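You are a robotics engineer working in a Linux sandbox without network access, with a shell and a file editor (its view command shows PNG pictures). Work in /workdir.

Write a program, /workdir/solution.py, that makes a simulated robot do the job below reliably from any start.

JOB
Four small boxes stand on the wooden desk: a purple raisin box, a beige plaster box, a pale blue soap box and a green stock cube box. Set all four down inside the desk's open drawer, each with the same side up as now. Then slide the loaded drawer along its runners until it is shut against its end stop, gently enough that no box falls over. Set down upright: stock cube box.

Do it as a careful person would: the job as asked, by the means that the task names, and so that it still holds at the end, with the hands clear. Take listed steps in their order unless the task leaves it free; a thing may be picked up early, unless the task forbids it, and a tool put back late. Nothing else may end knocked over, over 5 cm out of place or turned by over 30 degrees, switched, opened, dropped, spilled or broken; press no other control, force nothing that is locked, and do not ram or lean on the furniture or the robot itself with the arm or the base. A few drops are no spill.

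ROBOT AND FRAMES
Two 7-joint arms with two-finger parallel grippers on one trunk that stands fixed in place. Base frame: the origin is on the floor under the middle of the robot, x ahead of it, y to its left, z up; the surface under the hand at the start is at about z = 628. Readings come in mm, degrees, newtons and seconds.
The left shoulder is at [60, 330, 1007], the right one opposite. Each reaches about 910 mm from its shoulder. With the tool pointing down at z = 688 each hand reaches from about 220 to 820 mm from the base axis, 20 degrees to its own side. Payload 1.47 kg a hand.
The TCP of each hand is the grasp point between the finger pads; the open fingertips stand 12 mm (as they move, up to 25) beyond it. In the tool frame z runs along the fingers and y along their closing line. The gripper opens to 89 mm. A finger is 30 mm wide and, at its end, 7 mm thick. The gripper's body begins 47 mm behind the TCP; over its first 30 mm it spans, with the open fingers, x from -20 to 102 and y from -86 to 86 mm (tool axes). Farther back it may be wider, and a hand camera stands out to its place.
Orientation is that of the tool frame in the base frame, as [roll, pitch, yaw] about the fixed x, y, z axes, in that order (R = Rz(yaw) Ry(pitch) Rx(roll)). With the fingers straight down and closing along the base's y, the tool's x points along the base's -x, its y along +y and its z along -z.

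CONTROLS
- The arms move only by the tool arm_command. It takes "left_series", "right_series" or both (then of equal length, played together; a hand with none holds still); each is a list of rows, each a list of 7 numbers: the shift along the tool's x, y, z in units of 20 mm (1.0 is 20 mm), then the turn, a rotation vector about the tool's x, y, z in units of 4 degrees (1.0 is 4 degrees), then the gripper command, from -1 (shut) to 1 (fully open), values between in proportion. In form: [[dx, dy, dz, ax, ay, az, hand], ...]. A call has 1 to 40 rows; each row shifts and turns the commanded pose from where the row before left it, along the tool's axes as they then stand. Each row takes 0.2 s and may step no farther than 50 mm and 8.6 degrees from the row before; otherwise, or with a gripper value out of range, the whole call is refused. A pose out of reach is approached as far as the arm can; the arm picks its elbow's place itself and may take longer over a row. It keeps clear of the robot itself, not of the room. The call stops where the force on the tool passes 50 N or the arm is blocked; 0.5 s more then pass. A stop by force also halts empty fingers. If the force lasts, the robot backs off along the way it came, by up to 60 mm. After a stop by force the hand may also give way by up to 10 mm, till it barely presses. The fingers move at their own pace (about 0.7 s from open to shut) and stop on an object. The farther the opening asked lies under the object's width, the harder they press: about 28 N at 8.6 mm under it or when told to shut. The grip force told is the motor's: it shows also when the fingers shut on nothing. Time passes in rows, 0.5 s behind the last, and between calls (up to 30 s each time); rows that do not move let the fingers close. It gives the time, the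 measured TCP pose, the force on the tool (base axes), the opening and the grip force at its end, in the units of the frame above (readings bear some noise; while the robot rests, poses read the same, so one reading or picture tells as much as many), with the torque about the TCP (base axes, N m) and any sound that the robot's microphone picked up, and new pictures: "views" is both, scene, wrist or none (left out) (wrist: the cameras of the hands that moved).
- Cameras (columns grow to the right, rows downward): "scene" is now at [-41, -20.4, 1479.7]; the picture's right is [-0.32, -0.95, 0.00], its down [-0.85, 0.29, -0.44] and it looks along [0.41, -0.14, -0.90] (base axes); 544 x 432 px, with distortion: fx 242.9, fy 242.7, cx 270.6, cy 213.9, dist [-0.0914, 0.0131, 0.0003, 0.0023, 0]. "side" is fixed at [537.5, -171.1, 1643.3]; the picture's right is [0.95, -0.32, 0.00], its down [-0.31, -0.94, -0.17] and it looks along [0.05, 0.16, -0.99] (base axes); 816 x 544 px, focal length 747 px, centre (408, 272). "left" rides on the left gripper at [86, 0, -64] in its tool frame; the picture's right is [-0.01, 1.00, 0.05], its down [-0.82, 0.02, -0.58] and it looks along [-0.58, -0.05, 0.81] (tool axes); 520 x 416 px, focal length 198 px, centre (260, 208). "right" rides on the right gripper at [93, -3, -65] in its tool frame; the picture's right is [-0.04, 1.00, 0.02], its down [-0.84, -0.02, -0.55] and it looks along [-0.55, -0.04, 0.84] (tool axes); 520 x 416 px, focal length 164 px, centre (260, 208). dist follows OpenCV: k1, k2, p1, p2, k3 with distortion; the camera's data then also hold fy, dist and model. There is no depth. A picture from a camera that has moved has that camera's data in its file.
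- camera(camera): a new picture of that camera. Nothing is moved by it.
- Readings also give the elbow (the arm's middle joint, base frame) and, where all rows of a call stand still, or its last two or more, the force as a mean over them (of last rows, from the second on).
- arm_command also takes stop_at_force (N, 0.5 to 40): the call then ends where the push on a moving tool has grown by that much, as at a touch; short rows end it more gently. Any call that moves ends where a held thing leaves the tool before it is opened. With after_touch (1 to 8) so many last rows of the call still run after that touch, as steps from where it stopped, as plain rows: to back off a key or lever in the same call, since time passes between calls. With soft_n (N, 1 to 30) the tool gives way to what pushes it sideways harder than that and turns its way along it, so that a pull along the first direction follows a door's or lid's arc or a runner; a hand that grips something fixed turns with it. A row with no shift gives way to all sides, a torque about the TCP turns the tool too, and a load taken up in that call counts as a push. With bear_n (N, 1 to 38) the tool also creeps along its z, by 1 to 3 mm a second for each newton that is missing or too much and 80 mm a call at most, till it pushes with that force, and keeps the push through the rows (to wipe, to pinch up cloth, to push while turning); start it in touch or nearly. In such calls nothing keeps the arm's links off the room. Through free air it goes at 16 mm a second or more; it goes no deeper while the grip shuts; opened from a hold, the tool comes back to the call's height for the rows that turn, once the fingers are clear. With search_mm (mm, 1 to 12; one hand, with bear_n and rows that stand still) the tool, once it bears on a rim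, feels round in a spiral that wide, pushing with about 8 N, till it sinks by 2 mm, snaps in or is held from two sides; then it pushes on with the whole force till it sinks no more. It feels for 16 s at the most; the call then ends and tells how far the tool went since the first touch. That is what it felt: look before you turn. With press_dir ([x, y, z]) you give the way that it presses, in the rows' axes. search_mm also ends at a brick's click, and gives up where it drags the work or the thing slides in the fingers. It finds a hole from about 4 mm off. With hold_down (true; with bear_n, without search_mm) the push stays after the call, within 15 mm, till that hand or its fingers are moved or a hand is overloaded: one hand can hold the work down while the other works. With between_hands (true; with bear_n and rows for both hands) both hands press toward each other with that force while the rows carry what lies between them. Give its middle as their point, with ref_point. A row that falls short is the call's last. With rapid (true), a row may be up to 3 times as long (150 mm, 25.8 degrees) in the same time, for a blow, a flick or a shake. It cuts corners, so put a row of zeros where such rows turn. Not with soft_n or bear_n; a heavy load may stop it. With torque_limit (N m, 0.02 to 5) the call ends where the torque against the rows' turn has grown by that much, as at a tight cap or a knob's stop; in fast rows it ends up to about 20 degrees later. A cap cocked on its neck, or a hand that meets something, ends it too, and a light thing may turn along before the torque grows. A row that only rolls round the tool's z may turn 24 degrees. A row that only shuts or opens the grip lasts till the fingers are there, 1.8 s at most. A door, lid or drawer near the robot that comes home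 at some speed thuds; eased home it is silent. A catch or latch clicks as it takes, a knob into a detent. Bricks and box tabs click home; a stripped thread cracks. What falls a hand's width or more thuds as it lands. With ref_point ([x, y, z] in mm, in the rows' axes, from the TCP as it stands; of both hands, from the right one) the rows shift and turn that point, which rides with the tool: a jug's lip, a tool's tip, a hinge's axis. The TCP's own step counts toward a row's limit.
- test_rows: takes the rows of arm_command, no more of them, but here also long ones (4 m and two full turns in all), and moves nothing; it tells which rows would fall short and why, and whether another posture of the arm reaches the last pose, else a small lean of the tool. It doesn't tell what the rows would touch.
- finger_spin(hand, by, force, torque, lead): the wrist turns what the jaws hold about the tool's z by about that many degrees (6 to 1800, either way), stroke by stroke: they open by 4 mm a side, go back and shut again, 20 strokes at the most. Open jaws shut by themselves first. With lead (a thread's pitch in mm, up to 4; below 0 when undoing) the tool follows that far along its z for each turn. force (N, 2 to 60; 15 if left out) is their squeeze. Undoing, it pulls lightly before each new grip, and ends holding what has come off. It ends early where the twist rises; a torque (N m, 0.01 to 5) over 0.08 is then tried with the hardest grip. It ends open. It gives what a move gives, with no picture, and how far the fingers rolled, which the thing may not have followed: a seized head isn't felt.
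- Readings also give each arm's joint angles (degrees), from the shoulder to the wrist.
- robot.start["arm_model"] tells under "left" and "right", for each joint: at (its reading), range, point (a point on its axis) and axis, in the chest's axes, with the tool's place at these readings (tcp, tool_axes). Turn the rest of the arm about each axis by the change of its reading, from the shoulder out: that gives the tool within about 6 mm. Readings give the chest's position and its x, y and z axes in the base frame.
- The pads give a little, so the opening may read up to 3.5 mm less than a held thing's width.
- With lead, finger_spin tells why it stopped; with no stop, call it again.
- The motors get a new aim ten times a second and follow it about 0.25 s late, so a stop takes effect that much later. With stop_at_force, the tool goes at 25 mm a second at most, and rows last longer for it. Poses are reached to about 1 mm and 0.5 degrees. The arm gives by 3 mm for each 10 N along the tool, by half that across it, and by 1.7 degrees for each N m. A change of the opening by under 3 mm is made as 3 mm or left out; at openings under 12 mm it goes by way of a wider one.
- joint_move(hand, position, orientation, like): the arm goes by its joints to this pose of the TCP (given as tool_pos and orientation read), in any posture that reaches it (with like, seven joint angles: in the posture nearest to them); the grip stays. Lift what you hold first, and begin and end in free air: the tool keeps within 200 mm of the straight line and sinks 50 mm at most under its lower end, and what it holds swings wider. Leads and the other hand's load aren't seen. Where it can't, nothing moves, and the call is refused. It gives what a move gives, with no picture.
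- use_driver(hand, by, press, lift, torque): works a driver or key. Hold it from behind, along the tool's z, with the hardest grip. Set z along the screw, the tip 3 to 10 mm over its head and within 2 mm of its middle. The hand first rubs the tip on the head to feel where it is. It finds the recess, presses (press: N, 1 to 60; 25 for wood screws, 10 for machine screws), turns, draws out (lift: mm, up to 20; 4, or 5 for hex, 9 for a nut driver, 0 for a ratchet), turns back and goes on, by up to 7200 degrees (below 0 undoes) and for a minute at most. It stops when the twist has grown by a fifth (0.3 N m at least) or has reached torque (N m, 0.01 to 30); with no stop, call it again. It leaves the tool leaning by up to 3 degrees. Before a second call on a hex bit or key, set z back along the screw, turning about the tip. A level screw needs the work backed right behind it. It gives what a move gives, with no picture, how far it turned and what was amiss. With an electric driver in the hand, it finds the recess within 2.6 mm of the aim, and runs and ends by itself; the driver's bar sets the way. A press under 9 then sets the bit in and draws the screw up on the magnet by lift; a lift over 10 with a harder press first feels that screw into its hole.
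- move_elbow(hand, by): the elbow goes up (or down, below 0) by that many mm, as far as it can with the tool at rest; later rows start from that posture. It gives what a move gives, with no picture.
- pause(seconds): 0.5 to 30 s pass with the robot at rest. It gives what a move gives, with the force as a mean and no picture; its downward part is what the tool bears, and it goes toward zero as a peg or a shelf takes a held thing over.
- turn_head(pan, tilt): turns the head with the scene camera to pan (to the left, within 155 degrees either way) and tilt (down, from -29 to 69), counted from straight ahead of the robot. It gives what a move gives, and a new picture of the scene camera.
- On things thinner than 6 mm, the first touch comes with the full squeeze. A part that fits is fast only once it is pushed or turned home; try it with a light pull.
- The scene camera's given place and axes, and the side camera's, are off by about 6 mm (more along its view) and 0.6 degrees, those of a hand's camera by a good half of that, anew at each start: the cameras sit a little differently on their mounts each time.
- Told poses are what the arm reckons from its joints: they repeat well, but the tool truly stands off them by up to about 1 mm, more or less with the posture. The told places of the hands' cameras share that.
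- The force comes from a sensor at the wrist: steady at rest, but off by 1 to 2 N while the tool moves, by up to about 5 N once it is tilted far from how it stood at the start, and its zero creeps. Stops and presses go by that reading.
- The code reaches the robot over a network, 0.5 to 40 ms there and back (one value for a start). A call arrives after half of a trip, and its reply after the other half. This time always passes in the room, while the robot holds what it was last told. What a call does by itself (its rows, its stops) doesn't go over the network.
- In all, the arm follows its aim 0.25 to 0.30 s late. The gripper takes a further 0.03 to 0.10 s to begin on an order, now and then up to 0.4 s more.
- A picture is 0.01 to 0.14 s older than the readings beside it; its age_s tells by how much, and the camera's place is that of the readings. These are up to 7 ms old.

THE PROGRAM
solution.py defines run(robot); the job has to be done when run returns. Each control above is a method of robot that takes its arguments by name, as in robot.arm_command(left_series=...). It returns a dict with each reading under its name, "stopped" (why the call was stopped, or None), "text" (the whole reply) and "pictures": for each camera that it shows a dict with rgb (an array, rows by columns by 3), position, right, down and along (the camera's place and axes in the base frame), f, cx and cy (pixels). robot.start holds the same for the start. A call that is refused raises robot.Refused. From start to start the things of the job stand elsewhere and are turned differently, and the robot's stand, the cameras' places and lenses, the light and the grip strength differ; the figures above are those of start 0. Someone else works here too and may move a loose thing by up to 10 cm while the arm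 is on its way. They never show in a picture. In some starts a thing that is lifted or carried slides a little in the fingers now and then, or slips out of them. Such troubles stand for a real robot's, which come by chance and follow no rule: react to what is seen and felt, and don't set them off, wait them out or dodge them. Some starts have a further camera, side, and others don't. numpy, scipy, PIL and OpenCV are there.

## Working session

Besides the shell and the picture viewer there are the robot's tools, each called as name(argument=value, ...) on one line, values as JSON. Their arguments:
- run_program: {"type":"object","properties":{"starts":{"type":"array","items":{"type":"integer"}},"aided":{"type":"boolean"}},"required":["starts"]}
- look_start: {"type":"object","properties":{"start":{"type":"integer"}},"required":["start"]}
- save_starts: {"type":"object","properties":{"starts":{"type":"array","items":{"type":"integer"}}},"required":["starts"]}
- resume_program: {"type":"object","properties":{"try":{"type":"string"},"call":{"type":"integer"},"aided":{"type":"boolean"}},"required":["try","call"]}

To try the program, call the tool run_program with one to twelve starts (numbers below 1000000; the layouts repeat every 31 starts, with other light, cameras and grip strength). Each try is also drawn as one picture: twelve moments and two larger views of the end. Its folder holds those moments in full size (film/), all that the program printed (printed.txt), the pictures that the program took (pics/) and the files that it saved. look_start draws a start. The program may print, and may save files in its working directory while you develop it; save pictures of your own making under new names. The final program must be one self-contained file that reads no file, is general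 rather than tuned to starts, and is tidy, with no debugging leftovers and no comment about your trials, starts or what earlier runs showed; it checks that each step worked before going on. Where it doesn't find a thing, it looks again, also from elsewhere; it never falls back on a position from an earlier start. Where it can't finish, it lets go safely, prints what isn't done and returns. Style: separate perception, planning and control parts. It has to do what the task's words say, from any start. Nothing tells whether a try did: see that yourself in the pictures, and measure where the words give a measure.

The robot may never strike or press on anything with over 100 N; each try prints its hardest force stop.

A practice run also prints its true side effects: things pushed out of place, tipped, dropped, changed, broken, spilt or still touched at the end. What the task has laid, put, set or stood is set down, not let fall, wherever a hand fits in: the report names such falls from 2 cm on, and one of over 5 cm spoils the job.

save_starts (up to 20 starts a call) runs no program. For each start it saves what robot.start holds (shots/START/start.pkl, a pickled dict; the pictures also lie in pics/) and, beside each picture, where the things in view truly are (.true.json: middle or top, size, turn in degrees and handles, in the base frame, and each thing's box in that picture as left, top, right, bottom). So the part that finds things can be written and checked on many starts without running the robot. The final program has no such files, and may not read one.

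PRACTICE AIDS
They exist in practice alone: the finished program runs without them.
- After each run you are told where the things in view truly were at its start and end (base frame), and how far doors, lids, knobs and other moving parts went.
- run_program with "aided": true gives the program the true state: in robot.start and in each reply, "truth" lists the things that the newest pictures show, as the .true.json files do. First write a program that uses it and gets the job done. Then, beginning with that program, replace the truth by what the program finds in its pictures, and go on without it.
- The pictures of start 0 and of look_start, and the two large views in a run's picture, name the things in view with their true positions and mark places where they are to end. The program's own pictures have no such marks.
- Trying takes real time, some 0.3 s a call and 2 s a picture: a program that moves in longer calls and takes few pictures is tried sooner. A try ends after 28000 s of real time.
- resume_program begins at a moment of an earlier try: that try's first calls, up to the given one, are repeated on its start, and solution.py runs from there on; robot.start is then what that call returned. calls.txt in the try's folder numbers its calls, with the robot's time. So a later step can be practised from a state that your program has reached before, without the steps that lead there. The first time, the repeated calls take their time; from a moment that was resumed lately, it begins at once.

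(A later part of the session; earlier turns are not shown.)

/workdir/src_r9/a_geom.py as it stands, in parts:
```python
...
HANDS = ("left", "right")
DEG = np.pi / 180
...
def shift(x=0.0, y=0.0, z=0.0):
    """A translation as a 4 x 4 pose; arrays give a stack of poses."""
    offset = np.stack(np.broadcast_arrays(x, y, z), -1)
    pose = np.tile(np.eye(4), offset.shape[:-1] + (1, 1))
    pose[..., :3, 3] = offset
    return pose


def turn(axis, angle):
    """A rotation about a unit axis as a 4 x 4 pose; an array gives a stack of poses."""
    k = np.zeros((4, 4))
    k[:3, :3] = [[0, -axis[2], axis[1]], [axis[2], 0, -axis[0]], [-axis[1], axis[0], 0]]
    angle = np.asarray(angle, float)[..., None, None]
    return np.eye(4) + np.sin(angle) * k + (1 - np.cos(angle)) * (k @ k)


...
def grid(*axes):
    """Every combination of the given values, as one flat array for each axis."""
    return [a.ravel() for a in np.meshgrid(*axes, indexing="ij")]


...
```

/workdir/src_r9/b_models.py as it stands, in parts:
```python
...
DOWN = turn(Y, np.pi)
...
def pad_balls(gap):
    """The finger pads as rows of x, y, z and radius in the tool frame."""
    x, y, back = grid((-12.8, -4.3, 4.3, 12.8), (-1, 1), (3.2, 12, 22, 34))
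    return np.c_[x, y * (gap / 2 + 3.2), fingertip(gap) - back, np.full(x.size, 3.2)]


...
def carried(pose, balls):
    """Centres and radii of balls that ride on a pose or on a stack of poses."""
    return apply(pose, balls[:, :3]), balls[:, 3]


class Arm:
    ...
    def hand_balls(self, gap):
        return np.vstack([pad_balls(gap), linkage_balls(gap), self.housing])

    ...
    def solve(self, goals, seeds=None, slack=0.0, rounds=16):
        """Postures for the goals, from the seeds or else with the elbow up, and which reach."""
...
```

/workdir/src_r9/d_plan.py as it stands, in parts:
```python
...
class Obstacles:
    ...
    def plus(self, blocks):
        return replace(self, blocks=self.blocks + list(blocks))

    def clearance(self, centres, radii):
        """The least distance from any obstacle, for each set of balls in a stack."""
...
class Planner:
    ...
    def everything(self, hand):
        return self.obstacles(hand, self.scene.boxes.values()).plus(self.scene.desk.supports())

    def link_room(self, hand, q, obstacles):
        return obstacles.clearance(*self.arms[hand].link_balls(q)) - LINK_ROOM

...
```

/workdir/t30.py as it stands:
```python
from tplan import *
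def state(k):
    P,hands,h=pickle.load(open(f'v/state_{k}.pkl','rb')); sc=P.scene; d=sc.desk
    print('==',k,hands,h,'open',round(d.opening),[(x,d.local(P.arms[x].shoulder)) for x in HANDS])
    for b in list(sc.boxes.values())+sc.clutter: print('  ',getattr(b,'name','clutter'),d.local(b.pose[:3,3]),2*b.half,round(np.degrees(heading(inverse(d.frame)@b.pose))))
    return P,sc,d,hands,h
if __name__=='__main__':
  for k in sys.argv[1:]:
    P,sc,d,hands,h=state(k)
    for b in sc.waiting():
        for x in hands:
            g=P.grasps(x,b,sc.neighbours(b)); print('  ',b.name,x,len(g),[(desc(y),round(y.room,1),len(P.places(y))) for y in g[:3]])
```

View /workdir/runs/009_start143/film.png

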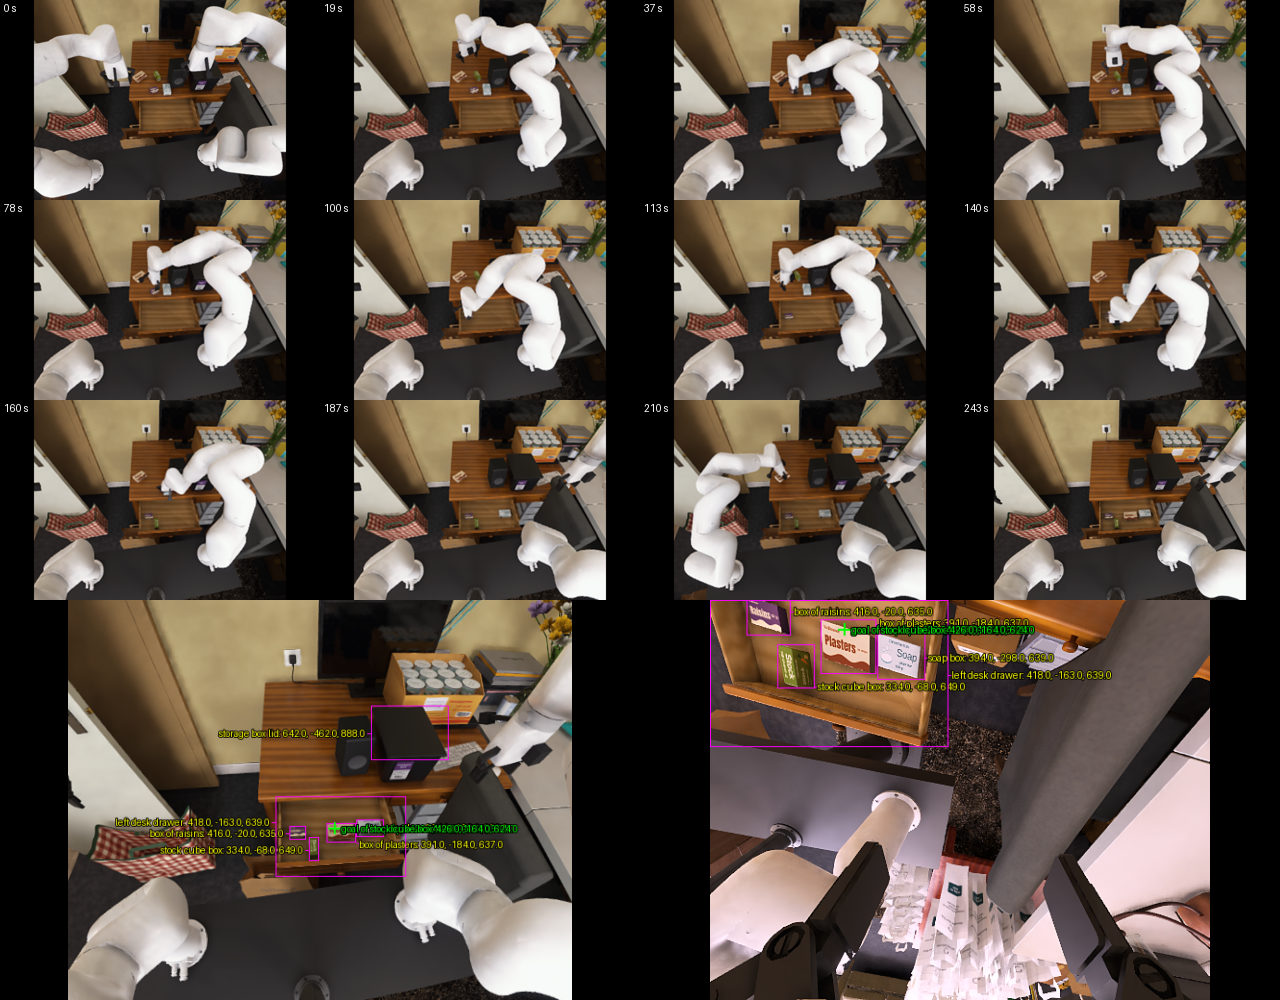

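```bash
cd /workdir && cat > t32.py <<'E'
from t30 import *
P,sc,desk,hands,h=state('143_143'); self=P
for hand in HANDS:
  for lead in (20,10):
    arm=P.arms[hand]
    tilt, bearing, spin, across, depth = grid(np.radians([-12,0, 12, 28, 42, 52]), np.radians([-75,-50, -25, 0, 25, 50,75]),np.arange(0, 360, 30) * DEG, (-195,-170, -110, -55, 55, 110, 170,195), (14,22, 40, 62))
    touch = turn(Z, bearing) @ turn(Y, -tilt) @ turn(Z, spin) @ DOWN
    pads, radii = carried(touch, pad_balls(0))
    foremost = pads[np.arange(len(pads)), pads[..., 0].argmax(1)]
    target = np.c_[np.full(len(pads), desk.RECESS - radii[0]), across, desk.front_top - depth]
    touch = shift(*(target - foremost).T) @ touch
    start = desk.frame @ shift(-desk.opening - lead) @ touch; balls=arm.hand_balls(0); ob=P.everything(hand)
    room=ob.plus(P.mounts).clearance(*carried(start,balls))
    q,re=arm.solve(start); lr=P.link_room(hand,q,ob)
    print(hand,lead,'room>10',(room>10).sum(),'reach',re.sum(),'both',((room>10)&re).sum(),'+link',((room>10)&re&(lr>10)).sum(),'>4',((room>4)&re&(lr>4)).sum())
    g=(room>4)&re&(lr>4)
    for nm,v in (('tilt',tilt/DEG),('bear',bearing/DEG),('acr',across),('dep',depth)): print('   ',nm,dict(Counter(np.round(v[g]).astype(int).tolist())))
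    print('   ',np.degrees(q[g][:3]), np.sort(room[g])[-3:])
E
python t32.py
```

```text
== 143_143 ['right', 'left'] left open 277 [('left', array([-479.9,  465.6,  275. ])), ('right', array([-430.5, -192.6,  275. ]))]
   raisin box [-98.8 142.4 -97. ] [58.9 42.7 22.1] -90
   stock cube box [-178.4   89.   -83.4] [68.2 28.9 49.3] -180
   soap box [-100.1 -136.1  -93. ] [88.2 56.3 30.1] 89
   plaster box [-111.7  -23.2  -95.7] [100.4  64.7  24.9] -90
   clutter [ 151. -120.  100.] [130. 170. 200.] 4
left 20 room>10 100 reach 13736 both 100 +link 100 >4 318
    tilt {-12: 110, 0: 157, 12: 45, 28: 6}
    bear {-75: 52, -50: 40, -25: 50, 0: 45, 25: 45, 50: 42, 75: 44}
    acr {170: 90, 195: 109, 110: 62, 55: 41, -110: 2, -55: 14}
    dep {14: 209, 22: 106, 40: 3}
    [[ 65.6  24.4  -2.  142.7  -5.7  24.5  49.8]
 [ 63.8  22.4  -2.4 147.   -7.2  22.2  49.1]
 [ 63.9  24.2  -2.6 146.6  -7.3  20.9  49.2]] [17.4 17.4 17.4]
left 10 room>10 0 reach 13738 both 0 +link 0 >4 691
    tilt {-12: 133, 0: 406, 12: 130, 28: 20, 42: 2}
    bear {-75: 138, -50: 88, -25: 93, 0: 80, 25: 91, 50: 90, 75: 111}
    acr {55: 94, 110: 126, 170: 197, 195: 213, -55: 42, -110: 10, -170: 7, -195: 2}
    dep {14: 421, 22: 256, 40: 14}
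    [[ 70.6  35.7  -0.9 119.5  -2.4  36.6  52.6]
 [ 70.6  37.   -0.9 119.2  -2.4  35.7  52.7]
 [ 68.   30.2  -1.3 130.7  -3.7  30.9  50.9]] [10. 10. 10.]
right 20 room>10 100 reach 8060 both 93 +link 93 >4 269
    tilt {-12: 92, 0: 130, 12: 41, 28: 6}
    bear {-75: 46, -50: 35, -25: 38, 0: 35, 25: 38, 50: 39, 75: 38}
    acr {170: 86, 195: 105, 110: 58, 55: 20}
    dep {14: 171, 22: 95, 40: 3}
    [[ 45.4  27.9  21.9 148.8  32.2  -5.5  51.1]
 [ 49.9  29.   17.3 145.2  23.6  -3.1  60.1]
 [ 49.6  30.8  17.5 144.7  22.9  -4.4  60.2]] [17.4 17.4 17.4]
right 10 room>10 0 reach 8374 both 0 +link 0 >4 598
    tilt {-12: 102, 0: 358, 12: 121, 28: 15, 42: 2}
    bear {-75: 122, -50: 80, -25: 74, 0: 59, 25: 76, 50: 84, 75: 103}
    acr {55: 62, 110: 118, 170: 192, 195: 211, -55: 15}
    dep {14: 354, 22: 230, 40: 14}
    [[  8.9  28.8  46.4 165.   39.8 -17.5  30.1]
 [ 11.2  30.6  42.5 164.9  34.  -19.1  34.2]
 [ 26.8  27.4  35.7 156.7  41.6 -11.4  35.8]] [10. 10. 10.]
```

```bash
cd /workdir && ls && wc -l src/* && cat src/a_geom.py src/b_models.py
```

```text
aided_job.py
build.sh
dev.py
devdrop.py
devtail.py
ed.py
meas.py
meas2.py
mont.py
pics
reach.py
rep.sh
runs
shots
solution.py
src
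src_bak1
src_bak2
src_bak3
src_r9
start0
summ.py
t1.py
t10.py
t11.py
t12.py
t13.py
t14.py
t15.py
t16.py
t17.py
t18.py
t19.py
t2.py
t20.py
t21.py
t22.py
t23.py
t24.py
t25.py
t26.py
t27.py
t28.py
t29.py
t3.py
t30.py
t31.py
t32.py
t4.py
t5.py
t6.py
t7.py
t8.py
t9.py
tplan.py
truthlib.py
v
vox.pkl
   155 src/a_geom.py
   367 src/b_models.py
   717 src/c_percept.py
   639 src/d_plan.py
   111 src/e_control.py
   412 src/f_job.py
  2401 total
"""Put four small boxes into the desk's open drawer and slide the drawer shut.

The file has five parts: geometry and models, perception, planning, control, and the job.
Lengths are in mm and angles in radians, unless a name says otherwise.

The desk frame has its origin on the desk's top, at the front edge over the middle of the
drawer; its x runs toward the back of the desk, y to the left and z up.
"""
import functools
import itertools
from collections import Counter
from dataclasses import dataclass, field, replace

import cv2
import numpy as np
from scipy import ndimage
from scipy.sparse.csgraph import dijkstra
from scipy.spatial.distance import cdist
from scipy.spatial.transform import Rotation

# ======================================================================================
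# Geometry and models
# ======================================================================================

HANDS = ("left", "right")
DEG = np.pi / 180
X, Y, Z = np.eye(3)


def other(hand):
    return HANDS[1 - HANDS.index(hand)]


def shift(x=0.0, y=0.0, z=0.0):
    """A translation as a 4 x 4 pose; arrays give a stack of poses."""
    offset = np.stack(np.broadcast_arrays(x, y, z), -1)
    pose = np.tile(np.eye(4), offset.shape[:-1] + (1, 1))
    pose[..., :3, 3] = offset
    return pose


def turn(axis, angle):
    """A rotation about a unit axis as a 4 x 4 pose; an array gives a stack of poses."""
    k = np.zeros((4, 4))
    k[:3, :3] = [[0, -axis[2], axis[1]], [axis[2], 0, -axis[0]], [-axis[1], axis[0], 0]]
    angle = np.asarray(angle, float)[..., None, None]
    return np.eye(4) + np.sin(angle) * k + (1 - np.cos(angle)) * (k @ k)


def make_pose(position, rotation):
    pose = np.eye(4)
    pose[:3, :3], pose[:3, 3] = rotation, position
    return pose


def level_pose(x, y, z, yaw):
    return shift(x, y, z) @ turn(Z, yaw)


def inverse(pose):
    return np.linalg.inv(pose)


def apply(pose, points):
    """Points (n, 3) carried by one pose or by a stack of poses."""
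    return points @ np.swapaxes(pose[..., :3, :3], -1, -2) + pose[..., None, :3, 3]


def norm(vectors):
    return np.sqrt(np.einsum("...i,...i->...", vectors, vectors))


def rotation_vector(matrix):
    return Rotation.from_matrix(matrix).as_rotvec()


def between(start, end, steps):
    """Poses evenly along the straight way from start (left out) to end."""
    share = np.arange(1, steps + 1)[:, None] / steps
    poses = shift(*(start[:3, 3] + share * (end[:3, 3] - start[:3, 3])).T)
    swing = rotation_vector(start[:3, :3].T @ end[:3, :3])
    poses[:, :3, :3] = start[:3, :3] @ Rotation.from_rotvec(share * swing).as_matrix()
    return poses


def grid(*axes):
    """Every combination of the given values, as one flat array for each axis."""
    return [a.ravel() for a in np.meshgrid(*axes, indexing="ij")]


def lattice(xs, ys, z, step):
    """A table of points that covers a level rectangle."""
    x, y = np.meshgrid(*(np.arange(low, max(low, high) + 1e-6, step) for low, high in (xs, ys)),
                       indexing="ij")
    return np.dstack([x, y, np.full(x.shape, z)])


def spread_out(points, ranked, count):
    """The first few of the ranked indices whose points lie well apart."""
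    ranked, picked = np.array(ranked, int), []
    while len(ranked) and len(picked) < count:
        picked.append(ranked[0])
        ranked = ranked[norm(points[ranked] - points[ranked[0]]) > 35]
    return picked


CORNERS = np.array(list(itertools.product((-1.0, 1.0), repeat=3)))
EDGES = np.array([pair for pair in itertools.combinations(range(8), 2)
                  if norm(CORNERS[pair[0]] - CORNERS[pair[1]]) == 2])
ROLLS = [make_pose(0, np.round(axes)) for axes in Rotation.create_group("O").as_matrix()]


@dataclass(eq=False)
class Block:
    """A cuboid, by the pose of its middle and its half sizes."""
    pose: np.ndarray
    half: np.ndarray

    @staticmethod
    def spanning(frame, xs, ys, zs):
        ends = np.array([xs, ys, zs], float)
        return Block(frame @ shift(*ends.mean(1)), np.abs(ends[:, 1] - ends[:, 0]) / 2)

    def local(self, points):
        return (points - self.pose[:3, 3]) @ self.pose[:3, :3]

    def at(self, shares):
        """Points given in shares (-1 to 1) of the half sizes."""
        return apply(self.pose, shares * self.half)

    def grown(self, by):
        return Block(self.pose, self.half + by)

    def distance(self, points):
        over = np.abs(self.local(points)) - self.half
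        deepest = np.maximum(np.maximum(over[..., 0], over[..., 1]), over[..., 2])
        return norm(np.maximum(over, 0)) + np.minimum(deepest, 0)

    def edges(self, count):
        """For `count` points on each edge: place, step to the next, and the two faces' normals."""
        one, two = CORNERS[EDGES.T]
        shares = one + ((np.arange(count) + 0.5) / count)[:, None, None] * (two - one)
        faces = np.array([np.diag(middle)[middle != 0] for middle in (one + two) / 2])
        steps = (two - one) * self.half / count
        axes = np.concatenate([steps[:, None], faces], 1) @ self.pose[:3, :3].T
        return np.concatenate([self.at(shares.reshape(-1, 3))[:, None],
                               np.tile(axes, (count, 1, 1))], 1)

    def hides(self, eye, points):
        """Which of the points the block hides from the eye."""
        start = self.local(eye)
        ray = self.local(points) - start + 1e-9
        one, two = (-self.half - start) / ray, (self.half - start) / ray
        enter, leave = np.minimum(one, two).max(-1), np.maximum(one, two).min(-1)
        return (enter < leave) & (enter < 1) & (leave > 0)


# ---- The things of the job ----

BOX_SIZES = {"raisin box": (60, 42, 22), "plaster box": (100, 65, 25),
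             "soap box": (88, 56, 30), "stock cube box": (70, 30, 50)}


def heading(pose):
    return np.arctan2(pose[1, 0], pose[0, 0])


@dataclass(eq=False)
class Box(Block):
    """A box, with its steepest axis as z. `up` is the side that has to end on top."""
    name: str = ""
    up: np.ndarray = field(default_factory=Z.copy)
    askew: bool = False     # it leans or lies on something

    @property
    def middle(self):
        return self.pose[:3, 3]

    @property
    def rolls_needed(self):
        """The quarter turns, each about the fingers' closing line, that bring it right side up."""
        if abs(self.up[2]) > 0.5:
            return 0 if self.up[2] > 0 else 2
        return 1 if 2 * self.half @ np.abs(np.cross(self.up, Z)) < WIDEST_GRIP else 2

    def recast(self, roll):
        """The same box in the same place, with its axes named as they are after a roll."""
        axes = np.round(roll[:3, :3])
        return replace(self, pose=self.pose @ roll.T, half=np.abs(axes) @ self.half,
                       up=axes @ self.up)

    @property
    def measures(self):
        """The middle of its foot, its heading, pitch and roll, and its half sizes."""
        x, y, z = self.pose[2, :3]
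        return np.r_[self.at(-Z)[0], heading(self.pose), -np.arcsin(x), np.arctan2(y, z), self.half]

    @measures.setter
    def measures(self, values):
        self.half = values[6:]
        self.pose = (level_pose(*values[:4]) @ turn(Y, values[4]) @ turn(X, values[5])
                     @ shift(z=self.half[2]))

    def expected(self):
        """What the measures are taken to be before any picture, and how nearly."""
        half = np.sort(BOX_SIZES[self.name])[np.argsort(np.argsort(self.half))] / 2
        leaning = np.full(2, 0.3 if self.askew else 1e-5)
        return (np.r_[self.measures[:4], self.measures[4:6] * self.askew, half],
                np.r_[20, 20, 20, 0.3, leaning, 0.02 * half])

    def parts(self):
        """The blocks to trace in pictures, each with its colours and its points to an edge."""
        return [(self, PRINT, 9)]


def outline_balls(half):
    """Points over the surface of a cuboid, as balls without a radius."""
    shares = np.array(grid(*[np.linspace(-1, 1, int(h // 12) + 2) for h in half])).T
    shares = shares[(np.abs(shares) == 1).any(1)]
    return np.c_[shares * half, np.zeros(len(shares))]


@dataclass(eq=False)
class Desk:
    """The desk and its drawer. The sizes are first guesses, which the pictures refine."""
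    frame: np.ndarray
    opening: float
    floor: float = -108.0
    left_end: float = 282.0
    slab: float = 27.0
    front_half: float = 217.0
    front_top: float = -30.5
    wall_half: float = 211.5
    wall_top: float = -46.0

    SIZES = ("floor", "left_end", "slab", "front_half", "front_top", "wall_half", "wall_top")
    FRONT_THICK = 19.0
    FRONT_HIGH = 88.0
    WALL = 12.0
    DEPTH = 700.0
    RECESS = 17.0       # of the shut drawer's face behind the desk's edge

    @property
    def measures(self):
        return np.r_[self.frame[:3, 3], heading(self.frame), self.opening,
                     [getattr(self, size) for size in self.SIZES]]

    @measures.setter
    def measures(self, values):
        self.frame, self.opening = level_pose(*values[:4]), values[4]
        vars(self).update(zip(self.SIZES, values[5:]))

    def expected(self):
        sizes = np.array([getattr(Desk, size) for size in self.SIZES])
        return np.r_[self.measures[:5], sizes], np.r_[20, 20, 6, 0.1, 20, 1 + 0.01 * np.abs(sizes)]

    def parts(self):
        near_top = self.block((0, 1200), (-700, self.left_end), (-self.slab, 0))
        body = self.block((self.face + self.FRONT_THICK, 200), (-self.wall_half, self.wall_half),
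                          (self.floor - 8, self.wall_top))
        return [(near_top, ("veneer",), 60), (self.front(), ("veneer",), 16),
                (body, ("lining",), 24)]

    @property
    def face(self):
        return self.RECESS - self.opening

    @property
    def inside(self):
        """The x and y ranges of the drawer's floor that lie open to above."""
        half = self.wall_half - self.WALL
        return (self.face + self.FRONT_THICK + self.WALL, 0.0), (-half, half)

    def block(self, xs, ys, zs):
        return Block.spanning(self.frame, xs, ys, zs)

    def to_base(self, points):
        return np.asarray(points, float) @ self.frame[:3, :3].T + self.frame[:3, 3]

    def local(self, points):
        return (points - self.frame[:3, 3]) @ self.frame[:3, :3]

    def top(self):
        return self.block((0, self.DEPTH), (-900, self.left_end), (-self.slab, 0))

    def front(self):
        return self.block((self.face, self.face + self.FRONT_THICK),
                          (-self.front_half, self.front_half),
                          (self.front_top - self.FRONT_HIGH, self.front_top))

    def walls(self):
        (near, _), (_, half) = self.inside
        heights = (self.floor - 8, self.wall_top)
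        sides = [self.block((near - self.WALL, 60), (s * half, s * (half + self.WALL)), heights)
                 for s in (-1, 1)]
        return sides + [self.block((near - self.WALL, near), (-half, half), heights)]

    def knob(self):
        middle = self.front_top - self.FRONT_HIGH / 2
        return self.block((self.face - 33, self.face), (-14, 14), (middle - 14, middle + 14))

    def supports(self):
        """The desk's top and the drawer's floor."""
        (near, _), ys = self.inside
        return [self.top(), self.block((near, 60), ys, (self.floor - 15, self.floor))]

    def underframe(self):
        return self.block((self.RECESS, self.DEPTH), (-900, self.left_end - 10), (-700, -self.slab))

    def flanks(self):
        """The underframe to either side of the drawer."""
        return [self.block((self.RECESS - 5, self.DEPTH), ys, (-700, -self.slab))
                for ys in ((-900, -self.wall_half), (self.wall_half, self.left_end - 10))]

    def fittings(self):
        return [self.front(), self.knob(), *self.walls(), self.underframe()]

    def screens(self):
        """What can hide the inside of the drawer."""
        return [self.top(), self.front(), *self.walls()]

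    def keep_out(self):
        """Room that the job does not need, and where other furniture stands."""
        return [self.block((-500, 60), (-1500, -390), (-700, 290)),     # the seat at the desk
                self.block((50, 700), (-1500, -180), (0, 220)),         # the far end of the top
                self.block((510, 700), (-1500, 60), (0, 500)),          # the back of the top
                self.block((680, 900), (-1500, 2000), (-700, 1500)),    # the wall
                self.block((130, 700), (830, 2000), (-700, 1500))]      # the doorway

    def unexplored(self):
        """Room where things may stand, for as long as it has not been looked over."""
        return [self.block((0, 700), (-900, 30), (0, 230)),
                self.block((-380, 700), (-300, 350), (-200, 110))]

    def beneath(self, point):
        """The nearest spot on the top or well within the drawer, in the desk frame."""
        x, y, _ = self.local(point)
        return (x, y, 0.0) if x > 25 else (self.inside[0][0] / 2, np.clip(y, -120, 120), self.floor)

    def holds(self, box):
        """Whether the box is in the drawer."""
        x, y, z = self.local(box.middle)
        return x > self.face and abs(y) < self.wall_half and z < 0

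    def shuts_over(self, box):
        return self.holds(box) and self.local(box.at(CORNERS))[:, 2].max() < self.wall_top + 10

    def way_out(self, box):
        """The shift that takes a box in the drawer from under the top, so that it can rise."""
        under = max(self.local(box.at(CORNERS))[:, 0].max() + 6, 0) * self.holds(box)
        return min(under, 4) * Z - under * self.frame[:3, 0]


# ---- The robot ----

FULL_GAP = 88.8
WIDEST_GRIP = 80.0
DOWN = turn(Y, np.pi)


def knuckle_angle(gap):
    return np.arcsin((gap / 2 - 9) / 55)


def fingertip(gap):
    """How far the fingertips stand beyond the TCP; the linkage swings them out as it shuts."""
    return 55 * np.cos(knuckle_angle(gap)) - 30


def pad_balls(gap):
    """The finger pads as rows of x, y, z and radius in the tool frame."""
    x, y, back = grid((-12.8, -4.3, 4.3, 12.8), (-1, 1), (3.2, 12, 22, 34))
    return np.c_[x, y * (gap / 2 + 3.2), fingertip(gap) - back, np.full(x.size, 3.2)]


def linkage_balls(gap):
    """What carries the pads."""
    tip, side, swing = fingertip(gap), gap / 2, knuckle_angle(gap) + 22 * DEG
    half = [(x, side + 8.5, tip - back, 4) for x in (-5, 5) for back in (14, 24, 34)]
    half += [(x, side + 11, tip - 46, 7) for x in (-9, 0, 9)]
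    half += [(0, side + 18.5, tip - 53.5, 9), (0, side + 26, tip - 61, 9)]
    half += [(0, 35 + r * np.sin(swing), r * np.cos(swing) - 91, 11) for r in (30, 49)]
    return np.array(half + [(x, -y, z, r) for x, y, z, r in half])


def housing_balls(lens):
    """The gripper's body and what is mounted on it, given the camera's pose on the tool."""
    balls = [(x, y, -57, 13) for x in (-13, 13) for y in (-39, -13, 13, 39)]
    balls += [(x, y, -80, 21) for x in (-9, 9) for y in (-32, 0, 32)]
    balls += [(x, y, -106, 26) for x in (-8, 8) for y in (-26, 0, 26)]
    balls += [(x, y, -132, 31) for x in (-7, 7) for y in (-18, 18)]
    balls += [(-46, y, z, 14) for y in (-7, 7) for z in (-91, -111)]
    balls += [(0, 0, -163, 41), (0, -44, -165, 14)]
    camera = lens[:3, 3] - 15 * lens[:3, 2]
    balls += [(*(camera + s * ([35, 0, -124] - camera)), 10) for s in (0.4, 0.6, 0.8)]
    return np.array(balls + [(*camera, 25)])


def carried(pose, balls):
    """Centres and radii of balls that ride on a pose or on a stack of poses."""
    return apply(pose, balls[:, :3]), balls[:, 3]


class Arm:
    """Kinematics and shape of one arm. The methods take stacks of postures or poses."""

    # Link number, centre (from the shoulder, with all joints at zero) and radius.
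    SHAPE = [(1, 0, 0, 0, 68), (1, 0, 0, 80, 58), (1, 0, 0, 150, 56), (2, 0, 0, 220, 56),
             (2, 52, -22, 293, 56), (2, 52, 22, 293, 56), (3, -22, 0, 345, 56),
             (3, -25, 0, 410, 56), (4, -25, 0, 470, 58), (4, -25, 0, 530, 58),
             (4, -25, 0, 585, 60), (4, -25, -22, 636, 50), (4, -25, 22, 636, 50),
             (5, -101, 0, 628, 47), (5, -101, 0, 672, 45), (5, -70, 0, 660, 45)]
    LEVER = 300.0   # the shift that weighs as much as a turn of one radian

    def __init__(self, model, chest, lens):
        self.rest = np.radians(model["at"])
        low, high = np.radians(model["range"]).T
        self.low, self.high = low + 8 * DEG, high - 8 * DEG
        self.low[[3, 5]] = 34 * DEG, -45 * DEG      # neither stretched out nor folded up
        self.high[[3, 5]] = 165 * DEG, 150 * DEG
        self.points = apply(chest, np.array(model["point"], float))
        axes = np.array(model["axis"], float) @ chest[:3, :3].T
        self.axes = axes / norm(axes)[:, None]
        tool_axes = Rotation.from_matrix(np.array(model["tool_axes"]).T).as_matrix()
        self.rest_tool = chest @ make_pose(model["tcp"], tool_axes)
        self.shoulder = self.points[0]
        self.sense = np.sign(self.axes[0, 2])
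        self.lens = lens
        self.housing = housing_balls(lens)
        zero = self.links(np.zeros(7))
        self.shape = [(link, apply(inverse(zero[link]), (self.shoulder + centre)[None]))
                      for link, *centre, _ in self.SHAPE]
        self.radii = np.array([ball[-1] for ball in self.SHAPE], float)

    def links(self, q):
        """The motion of each link away from the rest posture."""
        frames, frame = [], np.eye(4)
        for i, (point, axis) in enumerate(zip(self.points, self.axes)):
            step = turn(axis, q[..., i] - self.rest[i])
            step[..., :3, 3] = point - step[..., :3, :3] @ point
            frame = frame @ step
            frames.append(frame)
        return frames

    def tool(self, q):
        return self.links(q)[-1] @ self.rest_tool

    def hand_balls(self, gap):
        return np.vstack([pad_balls(gap), linkage_balls(gap), self.housing])

    def link_balls(self, q):
        frames = self.links(q)
        return np.concatenate([apply(frames[i], at) for i, at in self.shape], -2), self.radii

    def coarse_balls(self, q):
        """The whole arm in one posture, for the other arm to keep away from."""
        hand = np.array([(0, 0, -130, 65), (0, -40, -40, 62), (0, 40, -40, 62), (85, 0, -82, 40)])
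        return np.vstack([np.column_stack(self.link_balls(q)),
                          np.column_stack(carried(self.tool(q), hand))])

    def _correction(self, q, goals, free):
        """One damped least-squares step toward the goals, and the distance left."""
        frames = np.stack(self.links(q), 1)
        tool = frames[:, -1] @ self.rest_tool
        axes = np.einsum("njab,jb->nja", frames[..., :3, :3], self.axes)
        points = np.einsum("njab,jb->nja", frames[..., :3, :3], self.points) + frames[..., :3, 3]
        sweep = np.cross(axes, tool[:, None, :3, 3] - points) / self.LEVER
        columns = np.concatenate([sweep, axes], -1) * free[..., None]
        error = np.c_[(goals[:, :3, 3] - tool[:, :3, 3]) / self.LEVER,
                      rotation_vector(goals[:, :3, :3] @ tool[:, :3, :3].transpose(0, 2, 1))]
        square = columns.transpose(0, 2, 1) @ columns + 3e-4 * np.eye(6)
        step = (columns @ np.linalg.solve(square, error[..., None]))[..., 0]
        step *= np.minimum(1, 0.45 / (np.abs(step).max(1, keepdims=True) + 1e-9))
        return step, norm(error) * self.LEVER

    def solve(self, goals, seeds=None, slack=0.0, rounds=16):
        """Postures for the goals, from the seeds or else with the elbow up, and which reach."""
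        q = self.elbow_up(goals) if seeds is None else np.broadcast_to(seeds, (len(goals), 7))
        q, free = q.copy(), np.ones((len(goals), 7))
        low, high = self.low - slack, self.high + slack
        busy = np.arange(len(goals))
        for _ in range(rounds):
            step, left = self._correction(q[busy], goals[busy], free[busy])
            busy, step = busy[left > 0.2], step[left > 0.2]
            if not len(busy):
                break
            wanted = q[busy] + step
            q[busy] = np.clip(wanted, low, high)
            free[busy] = np.where(q[busy] == wanted, 1.0, 0.02)
        return q, ~np.isin(np.arange(len(goals)), busy)

    def follow(self, q, ways):
        """The postures along straight moves, given as (step, move, 4, 4), and which get through."""
        postures, through = [], np.ones(len(q), bool)
        for goals in ways:
            q, reached = self.solve(goals, q, slack=4 * DEG, rounds=6)
            through &= reached & (np.minimum(q - self.low, self.high - q).min(1) > -3.9 * DEG)
            postures.append(q)
        return np.array(postures), through

    def elbow_up(self, goals):
        """Rough postures for the goals, with the arm in a vertical plane."""
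        wrist = goals[:, :3, 3] - 247 * goals[:, :3, 2] - self.shoulder
        bearing = np.arctan2(wrist[:, 1], wrist[:, 0])
        outward = goals[:, 0, 2] * np.cos(bearing) + goals[:, 1, 2] * np.sin(bearing)
        q = np.tile(np.radians([0.0, 15, 0, 105, 0, 60, 0]), (len(goals), 1))
        q[:, 0] = self.sense * bearing
        q[:, 5] -= np.arctan2(outward, -goals[:, 2, 2])
        rest = self.tool(q)[:, :3, :3].transpose(0, 2, 1) @ goals[:, :3, :3]
        roll = np.arctan2(rest[:, 1, 0] - rest[:, 0, 1], rest[:, 0, 0] + rest[:, 1, 1])
        q[:, 6] = self.sense * roll
        return np.clip(q, self.low, self.high)

    def strain(self, q):
        """A cost for postures that are near a limit, stretched, or have the elbow swung out."""
        frames = self.links(q)
        elbow = apply(frames[2], self.points[3:4])[..., 0, :] - self.shoulder
        wrist = apply(frames[3], self.points[4:5])[..., 0, :] - self.shoulder
        across = np.cross(elbow, wrist)
        swung = np.abs(across[..., 2]) / norm(across)
        room = np.minimum(q - self.low, self.high - q)
        return (np.maximum(1 - room / (15 * DEG), 0) ** 2).sum(-1) * 1.5 + 4 * swung ** 2
```

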